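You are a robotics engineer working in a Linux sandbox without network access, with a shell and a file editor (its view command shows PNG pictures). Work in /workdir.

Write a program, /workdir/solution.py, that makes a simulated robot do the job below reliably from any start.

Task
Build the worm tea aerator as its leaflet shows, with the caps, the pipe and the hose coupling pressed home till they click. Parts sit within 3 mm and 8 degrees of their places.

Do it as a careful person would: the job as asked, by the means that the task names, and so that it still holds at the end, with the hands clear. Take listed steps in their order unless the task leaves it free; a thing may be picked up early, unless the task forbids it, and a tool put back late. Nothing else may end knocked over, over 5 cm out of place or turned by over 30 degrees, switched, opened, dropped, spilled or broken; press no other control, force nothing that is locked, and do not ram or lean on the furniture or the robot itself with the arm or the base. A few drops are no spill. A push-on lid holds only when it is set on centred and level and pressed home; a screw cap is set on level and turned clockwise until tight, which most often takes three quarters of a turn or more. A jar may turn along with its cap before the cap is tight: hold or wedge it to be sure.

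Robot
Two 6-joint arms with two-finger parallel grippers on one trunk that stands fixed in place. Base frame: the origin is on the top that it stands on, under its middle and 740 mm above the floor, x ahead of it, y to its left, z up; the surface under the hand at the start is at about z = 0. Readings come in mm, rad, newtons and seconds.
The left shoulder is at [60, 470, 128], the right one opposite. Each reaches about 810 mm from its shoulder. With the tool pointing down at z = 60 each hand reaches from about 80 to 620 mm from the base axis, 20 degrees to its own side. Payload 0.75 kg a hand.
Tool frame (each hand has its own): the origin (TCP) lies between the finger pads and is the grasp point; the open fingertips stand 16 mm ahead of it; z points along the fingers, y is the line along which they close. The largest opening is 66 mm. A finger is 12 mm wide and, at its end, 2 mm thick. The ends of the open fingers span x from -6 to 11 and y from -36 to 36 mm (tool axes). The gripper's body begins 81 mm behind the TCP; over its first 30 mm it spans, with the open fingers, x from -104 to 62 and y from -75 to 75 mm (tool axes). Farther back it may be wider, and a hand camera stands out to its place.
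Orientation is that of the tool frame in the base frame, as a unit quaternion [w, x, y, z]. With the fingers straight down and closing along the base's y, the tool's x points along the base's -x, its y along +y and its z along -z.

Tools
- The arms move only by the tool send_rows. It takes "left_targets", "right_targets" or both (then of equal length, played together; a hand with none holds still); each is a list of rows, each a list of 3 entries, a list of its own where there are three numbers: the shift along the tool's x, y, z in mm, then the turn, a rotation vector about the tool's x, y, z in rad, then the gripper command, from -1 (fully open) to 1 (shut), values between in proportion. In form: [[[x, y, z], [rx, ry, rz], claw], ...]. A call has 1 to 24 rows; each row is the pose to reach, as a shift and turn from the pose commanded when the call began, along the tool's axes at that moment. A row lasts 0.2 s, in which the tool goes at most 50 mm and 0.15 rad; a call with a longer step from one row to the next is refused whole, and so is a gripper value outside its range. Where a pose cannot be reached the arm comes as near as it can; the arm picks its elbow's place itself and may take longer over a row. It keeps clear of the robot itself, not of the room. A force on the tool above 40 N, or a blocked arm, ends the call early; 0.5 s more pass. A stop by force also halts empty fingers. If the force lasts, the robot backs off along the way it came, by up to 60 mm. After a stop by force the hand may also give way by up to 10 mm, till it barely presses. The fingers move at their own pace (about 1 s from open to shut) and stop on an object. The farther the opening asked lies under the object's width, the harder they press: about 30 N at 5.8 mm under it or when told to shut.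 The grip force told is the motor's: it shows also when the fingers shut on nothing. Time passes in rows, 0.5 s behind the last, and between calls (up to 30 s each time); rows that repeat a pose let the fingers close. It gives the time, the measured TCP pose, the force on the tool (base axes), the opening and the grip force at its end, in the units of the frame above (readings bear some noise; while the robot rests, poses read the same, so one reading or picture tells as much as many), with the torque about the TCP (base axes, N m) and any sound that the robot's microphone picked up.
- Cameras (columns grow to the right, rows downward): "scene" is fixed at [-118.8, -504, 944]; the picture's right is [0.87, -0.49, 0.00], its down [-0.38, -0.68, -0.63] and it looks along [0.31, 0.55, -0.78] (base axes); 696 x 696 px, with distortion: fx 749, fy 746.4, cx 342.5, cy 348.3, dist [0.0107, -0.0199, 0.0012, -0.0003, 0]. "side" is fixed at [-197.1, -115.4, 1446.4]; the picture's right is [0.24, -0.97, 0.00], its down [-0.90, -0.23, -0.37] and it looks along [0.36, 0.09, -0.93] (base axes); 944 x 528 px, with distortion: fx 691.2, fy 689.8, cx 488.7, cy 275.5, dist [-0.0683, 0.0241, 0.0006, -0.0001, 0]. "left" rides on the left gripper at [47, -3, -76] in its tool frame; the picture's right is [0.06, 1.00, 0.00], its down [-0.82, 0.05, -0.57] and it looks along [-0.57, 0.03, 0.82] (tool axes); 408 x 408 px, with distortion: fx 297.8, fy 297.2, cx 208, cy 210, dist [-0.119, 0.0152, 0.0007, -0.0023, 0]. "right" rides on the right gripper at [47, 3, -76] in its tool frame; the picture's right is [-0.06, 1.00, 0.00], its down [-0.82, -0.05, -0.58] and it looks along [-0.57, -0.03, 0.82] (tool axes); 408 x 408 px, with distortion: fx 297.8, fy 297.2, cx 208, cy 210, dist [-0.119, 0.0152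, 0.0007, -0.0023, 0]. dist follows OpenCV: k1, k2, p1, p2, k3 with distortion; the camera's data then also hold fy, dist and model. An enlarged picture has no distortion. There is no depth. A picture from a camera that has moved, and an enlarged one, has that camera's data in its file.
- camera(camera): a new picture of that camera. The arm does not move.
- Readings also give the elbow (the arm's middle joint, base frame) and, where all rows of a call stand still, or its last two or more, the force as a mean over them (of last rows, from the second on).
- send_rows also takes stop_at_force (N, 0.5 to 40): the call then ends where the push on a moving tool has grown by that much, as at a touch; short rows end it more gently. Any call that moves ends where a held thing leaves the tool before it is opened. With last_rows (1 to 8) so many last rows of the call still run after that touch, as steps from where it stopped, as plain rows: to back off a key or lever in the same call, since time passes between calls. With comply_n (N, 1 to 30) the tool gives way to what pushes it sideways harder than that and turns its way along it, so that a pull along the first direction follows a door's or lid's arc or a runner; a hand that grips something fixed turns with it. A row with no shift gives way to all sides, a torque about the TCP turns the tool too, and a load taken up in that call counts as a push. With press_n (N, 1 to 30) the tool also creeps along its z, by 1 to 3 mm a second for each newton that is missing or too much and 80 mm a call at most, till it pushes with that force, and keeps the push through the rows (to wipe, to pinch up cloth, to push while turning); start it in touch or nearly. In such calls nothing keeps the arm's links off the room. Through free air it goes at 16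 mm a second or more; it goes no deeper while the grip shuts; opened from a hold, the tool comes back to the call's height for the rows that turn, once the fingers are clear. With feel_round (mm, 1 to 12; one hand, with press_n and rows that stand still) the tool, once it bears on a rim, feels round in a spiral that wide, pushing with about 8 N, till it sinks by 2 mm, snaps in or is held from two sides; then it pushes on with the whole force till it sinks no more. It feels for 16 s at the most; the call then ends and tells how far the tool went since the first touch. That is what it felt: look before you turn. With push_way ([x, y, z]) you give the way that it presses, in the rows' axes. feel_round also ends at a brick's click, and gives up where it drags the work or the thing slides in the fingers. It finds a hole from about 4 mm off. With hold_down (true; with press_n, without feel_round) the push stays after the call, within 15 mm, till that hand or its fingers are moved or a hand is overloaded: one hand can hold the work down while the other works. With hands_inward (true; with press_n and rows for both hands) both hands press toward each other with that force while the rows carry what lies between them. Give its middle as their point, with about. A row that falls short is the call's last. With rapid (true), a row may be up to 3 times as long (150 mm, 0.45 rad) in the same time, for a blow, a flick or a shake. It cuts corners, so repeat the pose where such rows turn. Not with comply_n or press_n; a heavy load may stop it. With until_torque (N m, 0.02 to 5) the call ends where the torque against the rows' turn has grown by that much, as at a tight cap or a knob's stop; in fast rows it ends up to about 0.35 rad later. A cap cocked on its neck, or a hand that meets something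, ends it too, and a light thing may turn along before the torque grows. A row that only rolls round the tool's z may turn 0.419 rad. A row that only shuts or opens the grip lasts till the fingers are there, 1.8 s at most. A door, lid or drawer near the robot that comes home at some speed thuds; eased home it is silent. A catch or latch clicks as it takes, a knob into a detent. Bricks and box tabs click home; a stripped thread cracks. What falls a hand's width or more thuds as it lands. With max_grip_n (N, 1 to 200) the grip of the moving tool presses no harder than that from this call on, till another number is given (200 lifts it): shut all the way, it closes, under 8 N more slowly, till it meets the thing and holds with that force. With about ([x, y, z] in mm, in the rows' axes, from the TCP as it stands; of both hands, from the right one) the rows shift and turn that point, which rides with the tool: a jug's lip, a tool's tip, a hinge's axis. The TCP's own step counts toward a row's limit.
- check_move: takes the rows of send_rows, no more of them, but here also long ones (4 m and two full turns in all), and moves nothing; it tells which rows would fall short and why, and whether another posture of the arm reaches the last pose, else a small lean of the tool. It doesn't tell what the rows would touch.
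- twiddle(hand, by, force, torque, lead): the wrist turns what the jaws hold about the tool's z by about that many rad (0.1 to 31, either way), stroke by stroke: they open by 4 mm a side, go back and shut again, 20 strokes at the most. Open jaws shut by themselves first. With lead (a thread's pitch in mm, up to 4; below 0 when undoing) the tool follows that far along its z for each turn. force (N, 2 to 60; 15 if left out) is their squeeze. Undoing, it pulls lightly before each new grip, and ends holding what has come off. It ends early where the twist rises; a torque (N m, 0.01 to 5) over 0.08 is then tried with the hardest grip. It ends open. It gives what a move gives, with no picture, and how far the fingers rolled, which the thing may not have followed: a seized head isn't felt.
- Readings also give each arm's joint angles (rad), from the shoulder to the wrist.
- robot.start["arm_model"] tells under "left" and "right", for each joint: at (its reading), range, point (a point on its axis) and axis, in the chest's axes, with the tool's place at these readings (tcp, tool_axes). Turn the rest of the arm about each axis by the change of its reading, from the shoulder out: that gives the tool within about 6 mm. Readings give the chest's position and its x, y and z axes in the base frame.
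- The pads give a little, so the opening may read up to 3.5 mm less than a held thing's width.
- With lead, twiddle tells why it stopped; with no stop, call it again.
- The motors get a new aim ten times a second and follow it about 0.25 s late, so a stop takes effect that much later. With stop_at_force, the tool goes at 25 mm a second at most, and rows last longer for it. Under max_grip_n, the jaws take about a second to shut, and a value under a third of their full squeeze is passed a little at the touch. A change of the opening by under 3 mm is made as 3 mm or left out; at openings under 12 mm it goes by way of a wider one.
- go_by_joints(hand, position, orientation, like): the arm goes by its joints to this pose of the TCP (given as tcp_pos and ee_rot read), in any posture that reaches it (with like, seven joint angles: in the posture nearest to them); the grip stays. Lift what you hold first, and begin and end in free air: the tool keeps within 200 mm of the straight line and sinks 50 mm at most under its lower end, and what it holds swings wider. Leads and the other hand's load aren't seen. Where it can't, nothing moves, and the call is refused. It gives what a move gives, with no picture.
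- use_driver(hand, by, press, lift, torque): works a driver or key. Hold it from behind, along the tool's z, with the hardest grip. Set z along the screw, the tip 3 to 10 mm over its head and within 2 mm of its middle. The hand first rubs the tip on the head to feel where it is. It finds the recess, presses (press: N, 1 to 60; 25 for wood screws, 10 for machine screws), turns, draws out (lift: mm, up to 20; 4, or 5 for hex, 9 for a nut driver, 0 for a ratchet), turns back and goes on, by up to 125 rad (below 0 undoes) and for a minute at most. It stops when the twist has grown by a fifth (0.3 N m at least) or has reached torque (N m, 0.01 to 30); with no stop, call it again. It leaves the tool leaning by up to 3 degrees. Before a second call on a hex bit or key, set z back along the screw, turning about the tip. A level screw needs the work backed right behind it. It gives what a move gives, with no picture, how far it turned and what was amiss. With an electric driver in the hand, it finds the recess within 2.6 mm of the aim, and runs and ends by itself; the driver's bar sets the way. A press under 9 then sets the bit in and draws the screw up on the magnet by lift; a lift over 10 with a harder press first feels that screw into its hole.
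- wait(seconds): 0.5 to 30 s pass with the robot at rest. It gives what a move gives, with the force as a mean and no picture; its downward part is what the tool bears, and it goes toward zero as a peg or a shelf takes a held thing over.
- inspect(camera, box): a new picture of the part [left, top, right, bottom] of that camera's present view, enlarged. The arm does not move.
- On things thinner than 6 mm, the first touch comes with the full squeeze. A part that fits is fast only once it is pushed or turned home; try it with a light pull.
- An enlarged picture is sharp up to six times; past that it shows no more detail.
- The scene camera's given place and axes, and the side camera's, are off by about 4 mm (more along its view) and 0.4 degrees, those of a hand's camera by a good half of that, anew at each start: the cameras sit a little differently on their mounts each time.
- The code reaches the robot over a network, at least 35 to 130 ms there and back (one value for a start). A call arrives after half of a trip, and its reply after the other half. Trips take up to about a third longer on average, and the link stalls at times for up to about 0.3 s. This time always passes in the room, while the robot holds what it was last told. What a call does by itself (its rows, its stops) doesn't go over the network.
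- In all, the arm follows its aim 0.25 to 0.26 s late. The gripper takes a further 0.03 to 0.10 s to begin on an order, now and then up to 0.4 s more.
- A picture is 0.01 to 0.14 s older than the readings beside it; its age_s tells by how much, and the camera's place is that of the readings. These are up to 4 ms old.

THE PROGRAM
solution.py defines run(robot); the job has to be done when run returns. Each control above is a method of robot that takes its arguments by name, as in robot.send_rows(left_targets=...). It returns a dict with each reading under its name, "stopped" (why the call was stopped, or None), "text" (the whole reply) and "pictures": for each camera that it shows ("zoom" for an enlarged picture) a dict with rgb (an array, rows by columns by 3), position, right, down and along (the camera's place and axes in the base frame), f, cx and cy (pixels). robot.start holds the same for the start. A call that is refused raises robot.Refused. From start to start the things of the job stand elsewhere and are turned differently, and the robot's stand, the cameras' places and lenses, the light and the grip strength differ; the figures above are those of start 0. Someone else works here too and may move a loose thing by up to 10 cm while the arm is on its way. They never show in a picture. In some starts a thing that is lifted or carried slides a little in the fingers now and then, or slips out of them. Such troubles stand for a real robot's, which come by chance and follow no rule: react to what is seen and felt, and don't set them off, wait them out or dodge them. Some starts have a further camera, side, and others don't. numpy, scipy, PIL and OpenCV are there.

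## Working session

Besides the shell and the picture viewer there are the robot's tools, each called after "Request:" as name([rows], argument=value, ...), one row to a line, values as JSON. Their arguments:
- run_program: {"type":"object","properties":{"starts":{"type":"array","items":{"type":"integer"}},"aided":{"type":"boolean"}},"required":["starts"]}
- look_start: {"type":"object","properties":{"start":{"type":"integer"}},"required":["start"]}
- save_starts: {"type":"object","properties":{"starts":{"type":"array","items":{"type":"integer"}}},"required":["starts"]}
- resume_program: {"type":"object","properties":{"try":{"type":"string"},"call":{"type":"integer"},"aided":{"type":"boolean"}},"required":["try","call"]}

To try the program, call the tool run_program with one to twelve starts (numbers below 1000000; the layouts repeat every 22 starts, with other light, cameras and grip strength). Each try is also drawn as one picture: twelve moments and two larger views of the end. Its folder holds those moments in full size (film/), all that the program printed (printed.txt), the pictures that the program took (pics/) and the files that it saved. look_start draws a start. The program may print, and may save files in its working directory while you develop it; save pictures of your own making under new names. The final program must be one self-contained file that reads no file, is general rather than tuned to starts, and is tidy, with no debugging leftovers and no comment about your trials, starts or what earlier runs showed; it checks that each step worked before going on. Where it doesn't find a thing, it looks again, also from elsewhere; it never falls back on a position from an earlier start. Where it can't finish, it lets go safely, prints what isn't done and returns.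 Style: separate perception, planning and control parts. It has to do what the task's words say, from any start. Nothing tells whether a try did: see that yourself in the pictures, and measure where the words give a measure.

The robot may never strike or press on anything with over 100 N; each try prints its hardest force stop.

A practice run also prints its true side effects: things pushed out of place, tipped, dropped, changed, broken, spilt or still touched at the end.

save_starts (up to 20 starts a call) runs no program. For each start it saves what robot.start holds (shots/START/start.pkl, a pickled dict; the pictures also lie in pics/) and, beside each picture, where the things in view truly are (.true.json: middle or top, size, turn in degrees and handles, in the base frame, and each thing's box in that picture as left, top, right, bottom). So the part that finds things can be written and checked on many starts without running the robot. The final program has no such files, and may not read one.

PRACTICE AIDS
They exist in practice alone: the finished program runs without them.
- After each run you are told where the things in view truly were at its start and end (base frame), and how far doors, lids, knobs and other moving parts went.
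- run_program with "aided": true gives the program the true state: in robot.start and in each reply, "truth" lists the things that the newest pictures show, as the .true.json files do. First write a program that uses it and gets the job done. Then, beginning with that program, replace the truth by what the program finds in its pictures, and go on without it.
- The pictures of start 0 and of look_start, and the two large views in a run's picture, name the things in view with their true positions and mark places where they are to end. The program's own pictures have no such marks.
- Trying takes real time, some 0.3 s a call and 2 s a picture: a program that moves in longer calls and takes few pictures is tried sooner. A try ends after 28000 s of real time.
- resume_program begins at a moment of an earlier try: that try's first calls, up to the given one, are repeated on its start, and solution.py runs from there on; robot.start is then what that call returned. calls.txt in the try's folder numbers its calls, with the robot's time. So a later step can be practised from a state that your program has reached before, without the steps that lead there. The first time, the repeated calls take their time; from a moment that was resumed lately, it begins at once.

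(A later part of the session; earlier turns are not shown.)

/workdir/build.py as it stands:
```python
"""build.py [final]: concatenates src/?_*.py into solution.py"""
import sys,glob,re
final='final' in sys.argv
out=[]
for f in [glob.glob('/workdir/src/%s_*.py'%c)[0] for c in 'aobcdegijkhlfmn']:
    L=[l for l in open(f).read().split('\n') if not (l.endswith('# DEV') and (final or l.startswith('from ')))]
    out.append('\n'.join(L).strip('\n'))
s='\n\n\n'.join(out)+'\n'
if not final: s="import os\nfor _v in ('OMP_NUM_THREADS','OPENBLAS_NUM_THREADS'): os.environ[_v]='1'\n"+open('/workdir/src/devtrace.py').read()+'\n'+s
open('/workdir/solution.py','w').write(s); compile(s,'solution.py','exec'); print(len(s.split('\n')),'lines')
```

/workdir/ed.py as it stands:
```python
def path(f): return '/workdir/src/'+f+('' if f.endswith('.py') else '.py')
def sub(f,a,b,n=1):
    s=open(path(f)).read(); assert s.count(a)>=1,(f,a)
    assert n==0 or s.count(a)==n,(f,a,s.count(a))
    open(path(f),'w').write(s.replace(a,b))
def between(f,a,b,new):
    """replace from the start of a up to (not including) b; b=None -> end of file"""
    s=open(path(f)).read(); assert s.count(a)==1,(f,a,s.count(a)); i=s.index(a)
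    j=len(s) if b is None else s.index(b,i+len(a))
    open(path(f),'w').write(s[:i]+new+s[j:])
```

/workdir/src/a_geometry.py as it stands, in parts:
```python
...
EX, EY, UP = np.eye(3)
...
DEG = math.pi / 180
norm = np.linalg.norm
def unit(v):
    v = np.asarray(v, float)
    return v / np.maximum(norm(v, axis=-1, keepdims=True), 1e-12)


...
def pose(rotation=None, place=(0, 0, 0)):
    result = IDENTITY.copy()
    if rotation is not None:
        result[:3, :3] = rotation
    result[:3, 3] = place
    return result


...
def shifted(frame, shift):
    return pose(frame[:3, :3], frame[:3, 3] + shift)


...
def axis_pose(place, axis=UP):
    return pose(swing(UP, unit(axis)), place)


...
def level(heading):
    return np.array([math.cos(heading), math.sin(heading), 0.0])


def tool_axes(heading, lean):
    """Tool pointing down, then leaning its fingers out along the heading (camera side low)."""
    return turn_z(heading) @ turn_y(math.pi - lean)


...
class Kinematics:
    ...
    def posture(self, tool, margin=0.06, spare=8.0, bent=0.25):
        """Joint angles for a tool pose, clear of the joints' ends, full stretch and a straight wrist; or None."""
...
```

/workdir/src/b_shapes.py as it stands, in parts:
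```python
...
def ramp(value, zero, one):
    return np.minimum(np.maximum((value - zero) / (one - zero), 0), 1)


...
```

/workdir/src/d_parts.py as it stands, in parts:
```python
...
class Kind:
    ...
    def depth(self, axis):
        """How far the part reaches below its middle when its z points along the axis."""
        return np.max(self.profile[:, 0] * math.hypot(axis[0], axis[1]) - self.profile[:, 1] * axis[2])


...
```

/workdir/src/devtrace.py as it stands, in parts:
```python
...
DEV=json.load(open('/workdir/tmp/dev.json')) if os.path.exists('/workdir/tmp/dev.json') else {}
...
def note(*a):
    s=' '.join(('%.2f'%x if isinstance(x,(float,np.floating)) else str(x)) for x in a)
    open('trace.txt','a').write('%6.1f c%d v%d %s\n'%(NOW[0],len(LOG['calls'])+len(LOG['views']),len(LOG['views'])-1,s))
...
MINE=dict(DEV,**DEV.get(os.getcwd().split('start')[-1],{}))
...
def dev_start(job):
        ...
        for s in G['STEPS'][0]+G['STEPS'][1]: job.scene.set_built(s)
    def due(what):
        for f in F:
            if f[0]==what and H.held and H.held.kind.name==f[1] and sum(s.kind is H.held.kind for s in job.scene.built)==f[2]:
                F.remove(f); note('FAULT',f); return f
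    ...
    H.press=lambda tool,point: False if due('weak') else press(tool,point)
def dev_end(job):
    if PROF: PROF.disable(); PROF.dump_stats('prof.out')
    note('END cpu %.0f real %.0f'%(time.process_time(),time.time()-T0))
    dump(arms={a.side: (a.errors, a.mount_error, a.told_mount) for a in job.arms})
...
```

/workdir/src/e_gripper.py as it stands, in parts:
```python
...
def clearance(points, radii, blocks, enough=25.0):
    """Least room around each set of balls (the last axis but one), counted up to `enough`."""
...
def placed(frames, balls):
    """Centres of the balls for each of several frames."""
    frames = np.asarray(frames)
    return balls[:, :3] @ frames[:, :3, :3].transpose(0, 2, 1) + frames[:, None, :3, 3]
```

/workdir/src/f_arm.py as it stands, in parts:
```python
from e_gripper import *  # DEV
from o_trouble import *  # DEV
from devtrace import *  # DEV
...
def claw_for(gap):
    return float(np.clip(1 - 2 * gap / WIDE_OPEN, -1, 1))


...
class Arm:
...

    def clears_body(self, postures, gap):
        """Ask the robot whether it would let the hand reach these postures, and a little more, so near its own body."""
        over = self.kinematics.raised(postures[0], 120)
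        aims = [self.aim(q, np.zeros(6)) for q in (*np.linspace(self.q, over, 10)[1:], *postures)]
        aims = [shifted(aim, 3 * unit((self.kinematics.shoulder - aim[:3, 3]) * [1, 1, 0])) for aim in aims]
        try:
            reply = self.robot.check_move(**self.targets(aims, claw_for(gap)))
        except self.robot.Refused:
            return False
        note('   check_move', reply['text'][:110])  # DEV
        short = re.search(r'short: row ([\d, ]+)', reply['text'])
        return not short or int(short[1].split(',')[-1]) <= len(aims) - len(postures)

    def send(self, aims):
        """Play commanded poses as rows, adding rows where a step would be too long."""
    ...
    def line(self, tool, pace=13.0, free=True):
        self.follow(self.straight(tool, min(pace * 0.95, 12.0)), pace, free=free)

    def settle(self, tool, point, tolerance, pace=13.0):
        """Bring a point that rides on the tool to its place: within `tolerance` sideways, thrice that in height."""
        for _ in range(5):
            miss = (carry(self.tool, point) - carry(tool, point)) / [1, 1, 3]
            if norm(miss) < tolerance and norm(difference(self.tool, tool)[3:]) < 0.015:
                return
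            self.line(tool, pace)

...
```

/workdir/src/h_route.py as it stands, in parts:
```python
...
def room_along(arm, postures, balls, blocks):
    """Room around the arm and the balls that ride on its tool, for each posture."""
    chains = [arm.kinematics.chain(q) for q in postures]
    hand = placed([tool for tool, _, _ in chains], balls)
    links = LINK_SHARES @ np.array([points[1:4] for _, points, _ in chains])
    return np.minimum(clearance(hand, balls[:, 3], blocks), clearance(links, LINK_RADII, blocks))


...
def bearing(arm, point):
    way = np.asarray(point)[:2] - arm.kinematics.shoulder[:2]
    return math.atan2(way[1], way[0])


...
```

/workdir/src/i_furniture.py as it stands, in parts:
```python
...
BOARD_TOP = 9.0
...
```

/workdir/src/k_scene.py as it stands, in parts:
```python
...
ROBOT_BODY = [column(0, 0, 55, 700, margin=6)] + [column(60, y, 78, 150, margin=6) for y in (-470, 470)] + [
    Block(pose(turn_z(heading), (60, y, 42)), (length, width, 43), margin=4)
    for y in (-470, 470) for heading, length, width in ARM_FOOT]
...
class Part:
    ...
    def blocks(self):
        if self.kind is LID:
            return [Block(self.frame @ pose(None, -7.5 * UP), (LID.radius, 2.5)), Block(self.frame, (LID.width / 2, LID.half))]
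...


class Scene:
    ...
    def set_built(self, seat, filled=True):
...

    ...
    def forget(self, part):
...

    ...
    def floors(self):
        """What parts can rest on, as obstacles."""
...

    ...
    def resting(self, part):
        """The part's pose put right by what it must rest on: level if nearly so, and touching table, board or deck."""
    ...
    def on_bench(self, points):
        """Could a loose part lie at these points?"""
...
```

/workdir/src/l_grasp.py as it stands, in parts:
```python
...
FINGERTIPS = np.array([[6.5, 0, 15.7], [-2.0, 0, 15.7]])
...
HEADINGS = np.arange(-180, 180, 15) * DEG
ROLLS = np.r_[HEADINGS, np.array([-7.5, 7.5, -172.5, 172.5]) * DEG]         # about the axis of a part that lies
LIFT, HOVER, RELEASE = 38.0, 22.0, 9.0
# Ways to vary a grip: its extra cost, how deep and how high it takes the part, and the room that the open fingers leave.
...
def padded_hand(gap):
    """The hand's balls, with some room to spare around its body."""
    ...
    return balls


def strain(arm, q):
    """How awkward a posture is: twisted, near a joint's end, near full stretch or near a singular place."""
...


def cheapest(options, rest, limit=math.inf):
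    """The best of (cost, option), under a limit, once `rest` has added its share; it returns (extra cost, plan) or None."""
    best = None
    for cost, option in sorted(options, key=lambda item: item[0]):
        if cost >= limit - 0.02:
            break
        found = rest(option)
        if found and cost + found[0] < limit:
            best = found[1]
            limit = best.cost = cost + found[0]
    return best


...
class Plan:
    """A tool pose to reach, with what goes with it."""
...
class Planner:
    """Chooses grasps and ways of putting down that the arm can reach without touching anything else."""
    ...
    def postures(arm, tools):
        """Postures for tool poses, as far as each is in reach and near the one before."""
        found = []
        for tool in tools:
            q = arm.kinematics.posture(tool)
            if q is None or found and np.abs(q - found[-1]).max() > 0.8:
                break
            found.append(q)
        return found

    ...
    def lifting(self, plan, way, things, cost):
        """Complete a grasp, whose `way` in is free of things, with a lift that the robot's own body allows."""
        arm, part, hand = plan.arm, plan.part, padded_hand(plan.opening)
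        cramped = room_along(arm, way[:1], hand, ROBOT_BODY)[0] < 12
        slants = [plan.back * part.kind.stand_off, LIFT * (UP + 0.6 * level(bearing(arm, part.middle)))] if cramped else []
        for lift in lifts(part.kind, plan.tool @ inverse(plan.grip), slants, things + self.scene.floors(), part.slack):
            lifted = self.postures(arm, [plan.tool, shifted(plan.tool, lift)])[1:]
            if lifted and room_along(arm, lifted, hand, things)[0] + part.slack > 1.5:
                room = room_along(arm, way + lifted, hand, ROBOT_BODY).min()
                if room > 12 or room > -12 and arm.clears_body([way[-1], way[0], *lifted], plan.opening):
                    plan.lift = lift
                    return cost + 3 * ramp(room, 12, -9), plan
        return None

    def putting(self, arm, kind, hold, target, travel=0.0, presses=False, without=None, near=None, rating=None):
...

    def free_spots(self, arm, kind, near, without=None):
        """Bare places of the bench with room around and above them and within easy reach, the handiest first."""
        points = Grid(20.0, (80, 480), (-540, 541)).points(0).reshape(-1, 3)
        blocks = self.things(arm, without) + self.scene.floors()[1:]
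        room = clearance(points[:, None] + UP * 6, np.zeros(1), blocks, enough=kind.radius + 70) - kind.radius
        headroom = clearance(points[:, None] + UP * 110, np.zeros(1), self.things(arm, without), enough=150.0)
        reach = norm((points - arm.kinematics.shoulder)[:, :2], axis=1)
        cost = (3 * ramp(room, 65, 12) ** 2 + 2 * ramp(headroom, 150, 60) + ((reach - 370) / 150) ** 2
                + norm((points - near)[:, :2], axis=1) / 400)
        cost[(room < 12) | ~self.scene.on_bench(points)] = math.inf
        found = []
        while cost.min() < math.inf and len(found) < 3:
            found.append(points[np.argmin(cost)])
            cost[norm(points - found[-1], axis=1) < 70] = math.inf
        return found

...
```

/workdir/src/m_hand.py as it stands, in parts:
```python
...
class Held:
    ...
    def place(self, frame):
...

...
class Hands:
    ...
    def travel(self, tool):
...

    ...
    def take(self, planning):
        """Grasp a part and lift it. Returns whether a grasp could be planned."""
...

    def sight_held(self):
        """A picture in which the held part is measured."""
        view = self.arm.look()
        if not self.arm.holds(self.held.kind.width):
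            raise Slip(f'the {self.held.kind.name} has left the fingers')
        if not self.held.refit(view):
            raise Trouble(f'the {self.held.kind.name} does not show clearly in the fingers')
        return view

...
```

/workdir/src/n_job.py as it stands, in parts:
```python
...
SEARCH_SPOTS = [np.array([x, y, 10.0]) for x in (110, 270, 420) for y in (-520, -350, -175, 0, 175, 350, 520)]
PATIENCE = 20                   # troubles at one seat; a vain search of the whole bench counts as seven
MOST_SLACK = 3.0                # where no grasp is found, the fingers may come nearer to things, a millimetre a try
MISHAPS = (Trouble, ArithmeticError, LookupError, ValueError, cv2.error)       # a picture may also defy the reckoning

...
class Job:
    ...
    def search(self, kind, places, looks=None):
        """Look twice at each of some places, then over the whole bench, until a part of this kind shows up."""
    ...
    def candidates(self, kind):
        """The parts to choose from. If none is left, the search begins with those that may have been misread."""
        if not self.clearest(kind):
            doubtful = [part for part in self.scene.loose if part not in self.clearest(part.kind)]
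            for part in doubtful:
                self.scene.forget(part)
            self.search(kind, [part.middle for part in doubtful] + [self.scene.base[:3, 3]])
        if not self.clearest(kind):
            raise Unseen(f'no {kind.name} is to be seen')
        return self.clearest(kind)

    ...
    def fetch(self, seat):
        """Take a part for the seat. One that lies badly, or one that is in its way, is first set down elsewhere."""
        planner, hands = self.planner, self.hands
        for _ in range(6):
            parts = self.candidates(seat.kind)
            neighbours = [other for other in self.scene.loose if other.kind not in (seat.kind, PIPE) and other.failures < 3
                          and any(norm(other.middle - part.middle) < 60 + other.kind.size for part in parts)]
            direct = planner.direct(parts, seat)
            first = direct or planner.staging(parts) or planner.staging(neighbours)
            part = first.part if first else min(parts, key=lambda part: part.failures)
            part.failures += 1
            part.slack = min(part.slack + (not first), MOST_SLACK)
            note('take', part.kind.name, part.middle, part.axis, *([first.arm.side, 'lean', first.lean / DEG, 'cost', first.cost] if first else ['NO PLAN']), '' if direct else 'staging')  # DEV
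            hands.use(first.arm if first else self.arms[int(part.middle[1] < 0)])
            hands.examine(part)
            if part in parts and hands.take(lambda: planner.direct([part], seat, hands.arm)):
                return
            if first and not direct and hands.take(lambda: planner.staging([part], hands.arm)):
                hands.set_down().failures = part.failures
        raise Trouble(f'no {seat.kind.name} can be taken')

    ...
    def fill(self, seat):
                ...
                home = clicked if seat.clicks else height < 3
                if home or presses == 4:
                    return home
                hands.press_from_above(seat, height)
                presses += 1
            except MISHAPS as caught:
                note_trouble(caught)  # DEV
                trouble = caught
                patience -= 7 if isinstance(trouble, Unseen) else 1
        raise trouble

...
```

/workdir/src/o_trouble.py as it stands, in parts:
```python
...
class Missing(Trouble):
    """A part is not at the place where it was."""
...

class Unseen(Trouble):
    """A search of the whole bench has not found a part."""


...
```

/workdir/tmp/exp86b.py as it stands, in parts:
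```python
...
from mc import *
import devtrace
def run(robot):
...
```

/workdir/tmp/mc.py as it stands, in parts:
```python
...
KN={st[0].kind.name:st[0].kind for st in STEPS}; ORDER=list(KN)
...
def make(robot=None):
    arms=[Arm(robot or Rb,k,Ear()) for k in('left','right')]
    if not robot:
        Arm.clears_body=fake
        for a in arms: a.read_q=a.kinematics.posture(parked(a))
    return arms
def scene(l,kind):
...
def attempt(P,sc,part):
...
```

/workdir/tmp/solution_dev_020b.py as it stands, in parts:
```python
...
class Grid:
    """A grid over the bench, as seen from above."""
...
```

View /workdir/tmp/m.png

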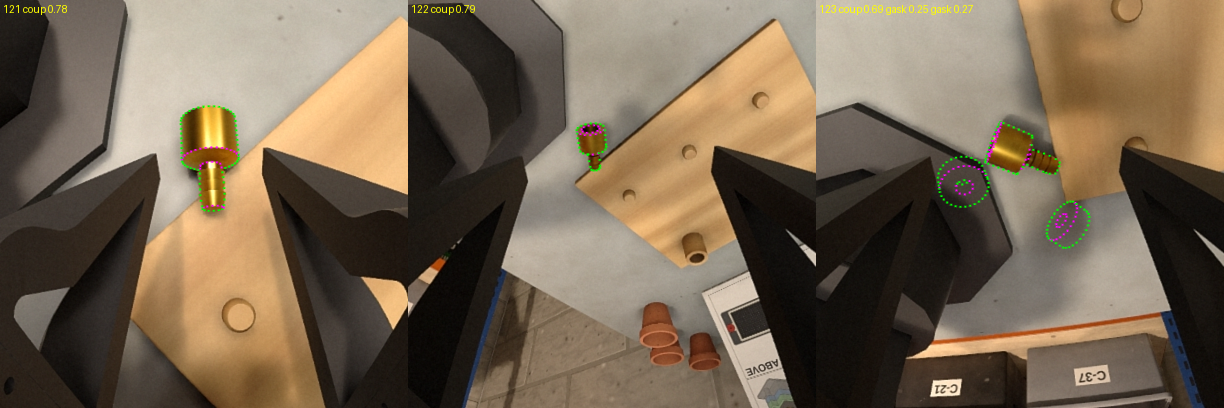

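```bash
cd /workdir; cat > tmp/e43.py <<'EOF'
from ed import *
# how far the robot lets the hand go
sub('f_arm','''    def clears_body(self, postures, gap):
        """Ask the robot whether it would let the hand reach these postures, and a little more, so near its own body."""''',
'''    def allowed(self, postures, gap):
        """Ask the robot how many of these postures in turn it would let the hand reach, so near its own body."""''')
sub('f_arm','''        except self.robot.Refused:
            return False
        note('   check_move', reply['text'][:110])  # DEV
        short = re.search(r'short: row ([\\d, ]+)', reply['text'])
        return not short or int(short[1].split(',')[-1]) <= len(aims) - len(postures)
''','''        except self.robot.Refused:
            return 0
        note('   check_move', reply['text'][:110])  # DEV
        short = re.search(r'short: row ([\\d, ]+)', reply['text'])
        rows = [int(row) - 1 - len(aims) + len(postures) for row in short[1].split(',')] if short else []
        return min((row for row in rows if row >= 0), default=len(postures))
''')
sub('l_grasp','''                room = room_along(arm, way + lifted, hand, ROBOT_BODY).min()
                if room > 12 or room > -12 and arm.clears_body([way[-1], way[0], *lifted], plan.opening):
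                    plan.lift = lift
                    return cost + 3 * ramp(room, 12, -9), plan
        return None
''','''                count, awkward = past_body(arm, [way[-1], way[0], *lifted], plan.opening)
                if count != 2:
                    plan.lift = lift
                    return count == 3 and (cost + awkward, plan)
        return None

    def raking(self, arm, part):
        """The best way to push a part toward a freer place with the fingertips."""
        kind, rest, hand, tip = part.kind, self.scene.resting(part), padded_hand(RAKE_GAP), FINGERTIPS.mean(0)
        around, own = self.things(arm, part) + self.scene.floors(), Part(kind, rest).blocks()
        things = [block for block in around if block not in ROBOT_BODY]
        foot, options = rest[:3, 3] - UP * kind.depth(rest[:3, 2]), []
        for heading, length in itertools.product(HEADINGS, (30, 60)):
            stroke = level(heading) * length
            passed = placed([shifted(rest, stroke * share) for share in np.linspace(0, 1, 7)], kind.balls)
            room = clearance(passed, kind.balls[:, 3], around)
            if room.min() < room[0] - 2 or not self.scene.on_bench(foot + stroke):
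                continue
            crowding = self.crowding(arm, kind, (foot + stroke)[None] * [1, 1, 0], part)[1][0]
            for swerve, lean in itertools.product(HEADINGS[::2], (0, 12, 24, 36)):
                axes = tool_axes(bearing(arm, foot) + swerve, lean * DEG)
                q = arm.kinematics.posture(pose(axes, foot - axes @ tip))
                if q is not None:
                    trailing = ramp(-axes[:, 2] @ level(heading), 0.1, 0.6)       # such fingertips ride over the part
                    options.append((crowding + 0.3 * strain(arm, q) + 2 * trailing, (stroke, axes)))

        def rest_of(option):
            stroke, axes = option
            back = unit(0.25 * UP - axes[:, 2]) * kind.stand_off
            for height in (5.0, BOARD_TOP + 4):
                starts = [pose(axes, foot + UP * height - unit(stroke) * d - axes @ tip) for d in np.arange(12, 130, 3)]
                tool = starts[np.argmax(clearance(placed(starts, hand), hand[:, 3], own) > 4)]
                moves = [back, back / 2, 0 * UP, stroke / 3, stroke * 2 / 3, stroke, stroke + back]
                way = self.postures(arm, [shifted(tool, move) for move in moves])
                if (len(way) == len(moves) and height < 1.6 * (rest[2, 3] - foot[2])
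                        and room_along(arm, way, hand, things).min() > 1 and room_along(arm, way[:3], hand, own).min() > 2):
                    count, awkward = past_body(arm, way, RAKE_GAP)
                    return count == len(way) and (0.2 * awkward, Plan(arm, tool, tip=tip, back=back, stroke=stroke))
            return None
        return cheapest(options, rest_of)
''')
sub('l_grasp','''def cheapest(''','''def past_body(arm, postures, gap):
    """How many of the postures in turn keep clear of the robot's own body, and the cost of coming near it."""
    room = room_along(arm, postures, padded_hand(gap), ROBOT_BODY)
    count = int(np.argmin(np.r_[room > -12, False]))
    if count > 1 and room[:count].min() < 12:
        count = arm.allowed(postures[:count], gap)
    return count, 3 * ramp(room.min(), 12, -9)


def cheapest(''')
sub('l_grasp','''LIFT, HOVER, RELEASE = 38.0, 22.0, 9.0''','''LIFT, HOVER, RELEASE, RAKE_GAP = 38.0, 22.0, 9.0, 12.0''')
between('l_grasp','''    def free_spots(''','''        found = []
        while cost.min()''','''    def crowding(self, arm, kind, points, without=None):
        """For places on the bench: the room around a part there, and a cost for want of room or of easy reach."""
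        things = self.things(arm, without)
        room = clearance(points[:, None] + UP * 6, np.zeros(1), things + self.scene.floors()[1:], kind.radius + 70) - kind.radius
        headroom = clearance(points[:, None] + UP * 110, np.zeros(1), things, enough=150.0)
        reach = norm((points - arm.kinematics.shoulder)[:, :2], axis=1)
        return room, 3 * ramp(room, 65, 12) ** 2 + 2 * ramp(headroom, 150, 60) + ((reach - 370) / 150) ** 2

    def free_spots(self, arm, kind, near, without=None):
        """Bare places of the bench with room around and above them and within easy reach, the handiest first."""
        points = Grid(20.0, (80, 480), (-540, 541)).points(0).reshape(-1, 3)
        room, cost = self.crowding(arm, kind, points, without)
        cost += norm((points - near)[:, :2], axis=1) / 400
        cost[(room < 12) | ~self.scene.on_bench(points)] = math.inf
''')
sub('m_hand','''    def sight_held(self):''','''    def rake(self, part):
        """Push a part that cannot be grasped where it lies; returns the place where it should be afterwards."""
        arm, plan = self.arm, self.planner.raking(self.arm, part)
        if not plan:
            raise Hopeless(f'the {part.kind.name} lies where the fingers cannot get at it')
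        note('   rake', plan.tool[:3, 3], 'z', plan.tool[:3, 2], 'x', plan.tool[:3, 0], 'stroke', plan.stroke, 'cost', plan.cost)  # DEV
        arm.claw = claw_for(RAKE_GAP)
        self.travel(shifted(plan.tool, plan.back))
        arm.settle(shifted(plan.tool, plan.back / 2), plan.tip, 1.5)
        arm.line(plan.tool, pace=5.0, free=False)
        self.scene.forget(part)
        arm.line(shifted(plan.tool, plan.stroke), pace=4.0, free=False)
        note('   raked', arm.tool[:3, 3] - plan.tool[:3, 3], 'force', arm.force)  # DEV
        arm.line(shifted(plan.tool, plan.stroke + plan.back), free=False)
        return part.middle + plan.stroke

    def sight_held(self):''')
sub('o_trouble','''class Unseen(Trouble):
    """A search of the whole bench has not found a part."""''','''class Hopeless(Trouble):
    """A part shows nowhere on the bench, or lies where the fingers cannot get at it."""''')
sub('n_job',"raise Unseen(","raise Hopeless(")
sub('n_job',"isinstance(trouble, Unseen)","isinstance(trouble, Hopeless)")
sub('n_job',"# troubles at one seat; a vain search of the whole bench counts as seven","# troubles at one seat; a hopeless one counts as seven")
sub('n_job','''MOST_SLACK = 3.0                # where no grasp is found, the fingers may come nearer to things, a millimetre a try
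''','''MOST_SLACK = 3.0                # where no grasp is found, the fingers may come nearer to things by up to this much
''')
sub('n_job','''        """Take a part for the seat. One that lies badly, or one that is in its way, is first set down elsewhere."""''',
'''        """Take a part for the seat. One that lies badly, or one that is in its way, is first set down elsewhere;
        one that cannot be grasped at all is pushed to a freer place."""''')
sub('n_job','''            part.slack = min(part.slack + (not first), MOST_SLACK)
''','''            stuck = not first and part.slack == MOST_SLACK
            if not first:
                part.slack = min(part.slack + MOST_SLACK / 2, MOST_SLACK)
            stuck = stuck or dev_rake(part)  # DEV
''')
sub('n_job','''            if part in parts and hands.take(''','''            if stuck:
                raise Missing(part.kind, hands.rake(part))
            if part in parts and hands.take(''')
sub('devtrace','''def dev_end(job):''','''def dev_rake(part):
    todo=MINE.setdefault('rake',[])
    if part.kind.name in todo: todo.remove(part.kind.name); note('FAULT rake'); return True
def dev_end(job):''')
EOF
PYTHONPATH=. python3 tmp/e43.py; sed -i 's/Arm.clears_body=fake/Arm.allowed=fake/; s/^def fake.*/def fake(arm,postures,gap): return int(np.argmin(np.r_[room_along(arm,postures,padded_hand(gap),ROBOT_BODY)>float(os.environ.get("THR",0)),False]))/' tmp/mc.py
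cat > tmp/rk.py <<'EOF'
from mc import *
arms=make()
def go(l,kind,c,ax,thr=None):
    sc=scene(l,kind); P=Planner(sc,arms); part=Part(KN[kind],axis_pose(np.array(c,float),unit(np.array(ax,float)))); sc.loose=[p for p in sc.loose if p.kind is not part.kind]+[part]
    arm=arms[int(c[1]<0)]; t=time.process_time(); w,_=attempt(P,sc,part); p=P.raking(arm,part)
    print(l,kind,c,w,'->',p and (p.tool[:3,3].round(),'z',p.tool[:3,2].round(2),'x',p.tool[:3,0].round(2),p.stroke.round(),round(p.cost,2)),'%.1fs'%(time.process_time()-t))
go(20,'coupling',(191.5,-421,12.5),(.79,-.61,0))
go(20,'coupling',(202,-396,13),(.77,-.63,0))
go(8,'coupling',(202,-476,13),(.05,-1,0))
go(5,'coupling',(362,-379,22),(-.99,-.13,0))
go(9,'coupling',(436,-360,22),(.99,-.11,0))
go(10,'cap',(177,442,8.5),(0,0,1))
go(10,'cap',(170,440,12),(0,1,0))
go(10,'stone',(75,30,14.5),(0.3,1,0))
go(10,'stone',(185,470,14.5),(0,1,0))
go(10,'gasket',(100,345,6),(0,0,1))
go(1,'stone',(504,395,14.5),(1,-.07,0))
EOF
cd tmp; THR=5 python3 rk.py
```

```text
20 coupling (191.5, -421, 12.5) - -> (array([ 207., -463.,   27.]), 'z', array([-0.45,  0.37, -0.81]), 'x', array([ 0.62, -0.51, -0.59]), array([-16.,  58.,   0.]), np.float64(6.53)) 1.8s
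20 coupling (202, -396, 13) d -> (array([ 225., -431.,   29.]), 'z', array([ 0.,  0., -1.]), 'x', array([-0.89, -0.46, -0.  ]), array([-30.,  52.,   0.]), np.float64(5.8)) 0.3s
8 coupling (202, -476, 13) - -> (array([ 197., -435.,   19.]), 'z', array([-0.32, -0.5 , -0.81]), 'x', array([ 0.43,  0.68, -0.59]), array([  8., -29.,   0.]), np.float64(6.08)) 3.3s
5 coupling (362, -379, 22) - -> (array([ 352., -411.,   38.]), 'z', array([ 0.2 , -0.05, -0.98]), 'x', array([-0.95,  0.22, -0.21]), array([16., 58.,  0.]), np.float64(4.1)) 1.8s
9 coupling (436, -360, 22) - -> (array([ 399., -359.,   38.]), 'z', array([ 0.,  0., -1.]), 'x', array([-0.96, -0.28, -0.  ]), array([60.,  0.,  0.]), np.float64(3.6)) 1.8s
10 cap (177, 442, 8.5) - -> None 3.4s
10 cap (170, 440, 12) - -> None 4.9s
10 stone (75, 30, 14.5) - -> (array([82., 87., 19.]), 'z', array([-0.52,  0.28, -0.81]), 'x', array([ 0.71, -0.38, -0.59]), array([  0., -30.,   0.]), np.float64(6.48)) 10.5s
10 stone (185, 470, 14.5) - -> (array([205., 516.,  19.]), 'z', array([-0.51,  0.29, -0.81]), 'x', array([ 0.7 , -0.4 , -0.59]), array([ -8., -29.,   0.]), np.float64(8.77)) 7.7s
10 gasket (100, 345, 6) d -> None 2.6s
1 stone (504, 395, 14.5) d -> (array([525., 360.,  29.]), 'z', array([ 0., -0., -1.]), 'x', array([-0.77,  0.64, -0.  ]), array([-30.,  52.,   0.]), np.float64(3.28)) 0.2s
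```

```bash
cd /workdir; awk '$2>=895 && $2<=909' runs/038_start108/calls.txt; echo '{"108":{"built":16}}' > tmp/dev.json; python3 build.py; grep -n "built" src/n_job.py | grep DEV
```

```text
547 895.3 s send_rows
548 896.5 s send_rows
549 899.0 s send_rows
550 900.2 s send_rows
551 902.3 s send_rows
552 903.1 s go_by_joints
553 908.5 s send_rows
554 908.6 s camera
555 909.0 s check_move
3084 lines
273:                if len(self.scene.built) < MINE.get('built', 0): self.scene.set_built(seat)  # DEV
```

```bash
cd /workdir; cat > tmp/e44.py <<'EOF'
from ed import *
sub('devtrace','''    def due(what):''','''    if 'prebuilt' in MINE:
        for s in sum(G['STEPS'][:MINE['prebuilt']],[]): job.scene.set_built(s); job.to_do.remove(s)
        MINE['steps']=range(MINE['prebuilt'],8)
    def due(what):''')
EOF
PYTHONPATH=. python3 tmp/e44.py; echo '{"108":{"prebuilt":7}}' > tmp/dev.json; python3 build.py
```

```text
3087 lines
```

Request:
resume_program(try="038_start108", call=553)

```text
start 108: the program ran to its end; ended at 1186 s after 353 calls; force stops 0; side effects: none; picture: runs/039_start108/film.png
truly, at the start (base frame, mm): rubber gasket middle [462.0, 105.0, 6.0], turned 98.0 degrees; air stone middle [459.0, 396.0, 23.0], turned 169.0 degrees; rubber gasket middle [448.0, 240.0, 6.0], turned -151.0 degrees; air stone middle [365.0, 254.0, 32.0], turned 1.0 degrees; rubber gasket middle [342.0, 206.0, 15.0], turned 0.0 degrees; air stone middle [301.0, 405.0, 23.0], turned -47.0 degrees; rubber gasket middle [356.0, 366.0, 13.0], turned 67.0 degrees; air stone middle [394.0, 96.0, 23.0], turned 16.0 degrees; spacer collar middle [267.0, -217.0, 16.0], turned -156.0 degrees; mesh basket middle [348.0, -240.0, 49.0], turned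 2.0 degrees; basket lid middle [312.0, -341.0, 19.0], turned -111.0 degrees; stone cap middle [198.0, 205.0, 9.0], turned 153.0 degrees; stone cap middle [202.0, 390.0, 9.0], turned -73.0 degrees; stone cap middle [198.0, 295.0, 12.0], turned -76.0 degrees; stone cap middle [277.0, 257.0, 18.0], turned 140.0 degrees; air pipe middle [371.0, -419.0, 92.0], turned -88.0 degrees
truly, at the end (base frame, mm): rubber gasket middle [275.0, -89.0, 33.0], turned 41.0 degrees; air stone middle [275.0, -89.0, 62.0], turned 78.0 degrees; rubber gasket middle [375.0, 10.0, 33.0], turned -176.0 degrees; air stone middle [276.0, 10.0, 62.0], turned -74.0 degrees; rubber gasket middle [276.0, 10.0, 33.0], turned -81.0 degrees; air stone middle [375.0, 9.0, 62.0], turned -88.0 degrees; rubber gasket middle [375.0, -91.0, 33.0], turned -76.0 degrees; air stone middle [375.0, -90.0, 62.0], turned 6.0 degrees; spacer collar middle [325.0, -40.0, 56.0], turned -170.0 degrees; mesh basket middle [325.0, -41.0, 107.0], turned -23.0 degrees; basket lid middle [325.0, -40.0, 157.0], turned -80.0 degrees; stone cap middle [275.0, -90.0, 93.0], turned 101.0 degrees; stone cap middle [375.0, 10.0, 93.0], turned 141.0 degrees; stone cap middle [275.0, 10.0, 93.0], turned 68.0 degrees; stone cap middle [375.0, -90.0, 93.0], turned 81.0 degrees; air pipe middle [325.0, -40.0, 110.0], turned -39.0 degrees
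The aerator is built.
```

```bash
cd /workdir; grep -v "check_move\|  base \|  held \|over seat" runs/039_start108/trace.txt | tail -42 | cut -c1-190; V=$(grep -n "searched" runs/039_start108/trace.txt | head -1 | awk '{print $3}' | tr -d v); echo $V; python3 lg.py 039_start108 $((V-1)) $V $((V+1)) $((V+2))
```

```text
 921.8 c7 v0 mount 0.96 [ 0.25 -1.11 -1.95]
 970.2 c37 v14 mount 0.96 [-1.64  0.67  1.98]
1013.9 c65 v27 misses [0.15 0.3  0.49 0.49 0.5  0.71 0.73 0.77 0.79 0.81 1.06 1.24 1.71 1.77]
1013.9 c65 v27    board 0.95
1013.9 c65 v27    board 0.93
1013.9 c65 v27    board 0.95
1013.9 c65 v27    board 0.93
1013.9 c65 v27 survey coupling(193,-420,12;88;1.2) pipe(369,-419,92;0;0.0)
1013.9 c65 v27 take coupling [ 193.07 -420.36   12.39] [ 0.79 -0.61  0.03] NO PLAN staging
1037.0 c68 v28 take coupling [ 192.43 -421.55   12.03] [ 0.79 -0.62  0.  ] NO PLAN staging
1048.8 c70 v29 take coupling [ 192.5  -421.05   12.87] [ 0.79 -0.61  0.01] NO PLAN staging
1063.2 c72 v30    rake [ 198.18 -461.77   27.02] z [-0.45  0.38 -0.81] x [ 0.62 -0.52 -0.59] stroke [ 0. 60.  0.] cost 7.00
1099.6 c79 v30    raked [ 0.57 59.82 -0.22] force [ 3.3 -0.9 -2.3]
1102.6 c80 v30 TROUBLE Missing the coupling is not where it was
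1115.1 c84 v31    searched [(195, -381, 10)]
1115.1 c84 v31 take coupling [ 195.37 -381.24   10.49] [ 0.86 -0.5   0.01] right lean 45.00 cost 1.24 
1125.1 c88 v33    follow 0.72 0.76 0.72 101 [0.1  0.27 0.12]
1125.1 c88 v33    near look [ 0.1   0.27 -0.14] 0.46 lean 59.00
1131.5 c91 v33    grasp miss [ 1.2   0.11 -0.39]
1131.5 c91 v33    grasp miss [ 1.2   0.11 -0.39]
1132.5 c92 v33    gap 24.60 squeeze 29.50
1136.6 c93 v33    seating lean 59.12 drop 0.00 q [ 0.88  0.02  2.    1.21  0.36 -1.41] cost 3.49
1136.6 c93 v33 TROUBLE NoWay no clear way
1140.3 c95 v33    seating lean 59.12 drop 0.00 q [ 0.88  0.02  2.    1.21  0.36 -1.41] cost 3.49
1160.0 c104 v35    settled [-0.37 -0.53  2.44]
1163.8 c105 v35    sunk [ 0.92  0.65 -4.22] force [-0.5 -2.7  3.8] sight [ 0.3   0.94 -0.18]
1165.2 c106 v35    pushed [ 0.31 -0.78 -9.33] force [3.1 2.5 7.7]
1170.0 c108 v35    press 8 [0.77 0.02 3.74] [-0.2  -1.54  0.58] force [-1.4 -0.2 10.8]
1171.2 c109 v35    [right send_rows] heard: snap
1171.2 c109 v35    press 14 [ 0.39 -0.39 -1.  ] [-1.21 -1.86  1.05] force [ 2.1  2.8 11.9]
1173.5 c110 v35    down 0.00 [ 0.41 -0.14 -0.99] force [1.4 2.1 2.1]
1181.5 c114 v36    check 0.80 0.86 72 [ 0.05 -0.2  -0.36  0.65 -0.3  -0.01]
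1181.5 c114 v36 done coupling True -0.36
1185.9 c115 v36 END cpu 30 real 1515
31
```

View /workdir/tmp/m.png

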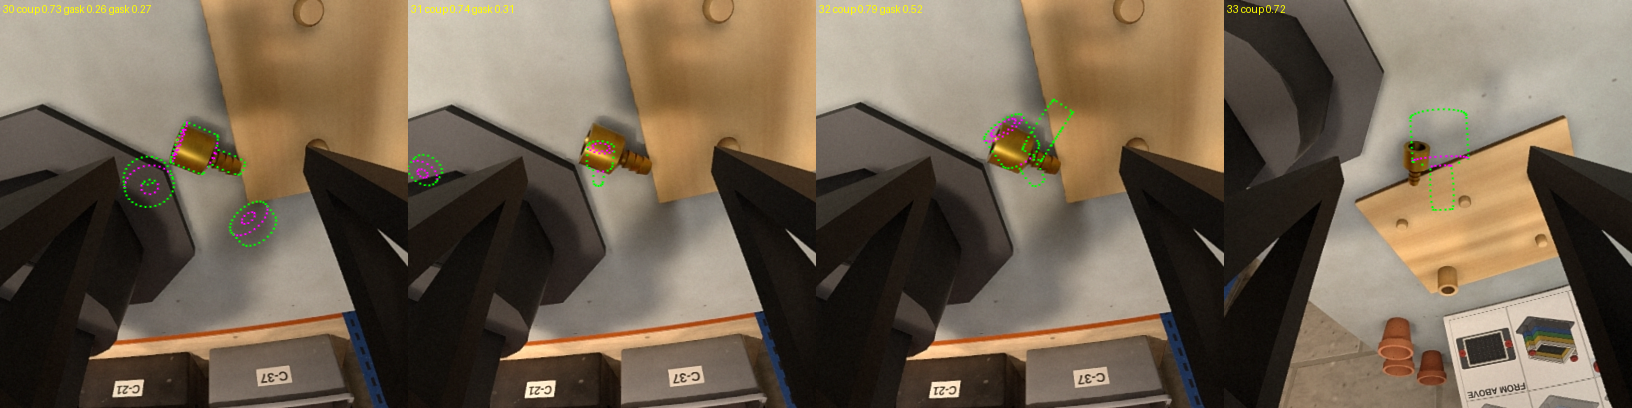

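```bash
cd /workdir; cat tmp/dev.json; ls; wc -l src/*
```

```text
{"108":{"prebuilt":7}}
bask.py
bask2.py
bias1.py
body.py
build.py
cal1.py
cal2.py
cal3.py
cal4.py
capfit.py
det.py
dv.py
ed.py
fing.py
lg.py
meas.py
mont.py
pics
plan1.py
plot.py
prof.py
prof2.py
prof3.py
runs
self1.py
self2.py
self3.py
self4.py
shots
solution.py
src
srv.py
srv2.py
srv3.py
srv4.py
srv5.py
srv6.py
st.py
start0
tmp
tr.sh
trace.txt
      0 src/__pycache__
    188 src/a_geometry.py
    227 src/b_shapes.py
    171 src/c_fit.py
     99 src/d_parts.py
     70 src/devtrace.py
    105 src/e_gripper.py
    284 src/f_arm.py
    102 src/g_calibrate.py
     74 src/h_route.py
    170 src/i_furniture.py
    203 src/j_spot.py
    321 src/k_scene.py
    395 src/l_grasp.py
    331 src/m_hand.py
    308 src/n_job.py
     35 src/o_trouble.py
   3083 total
```

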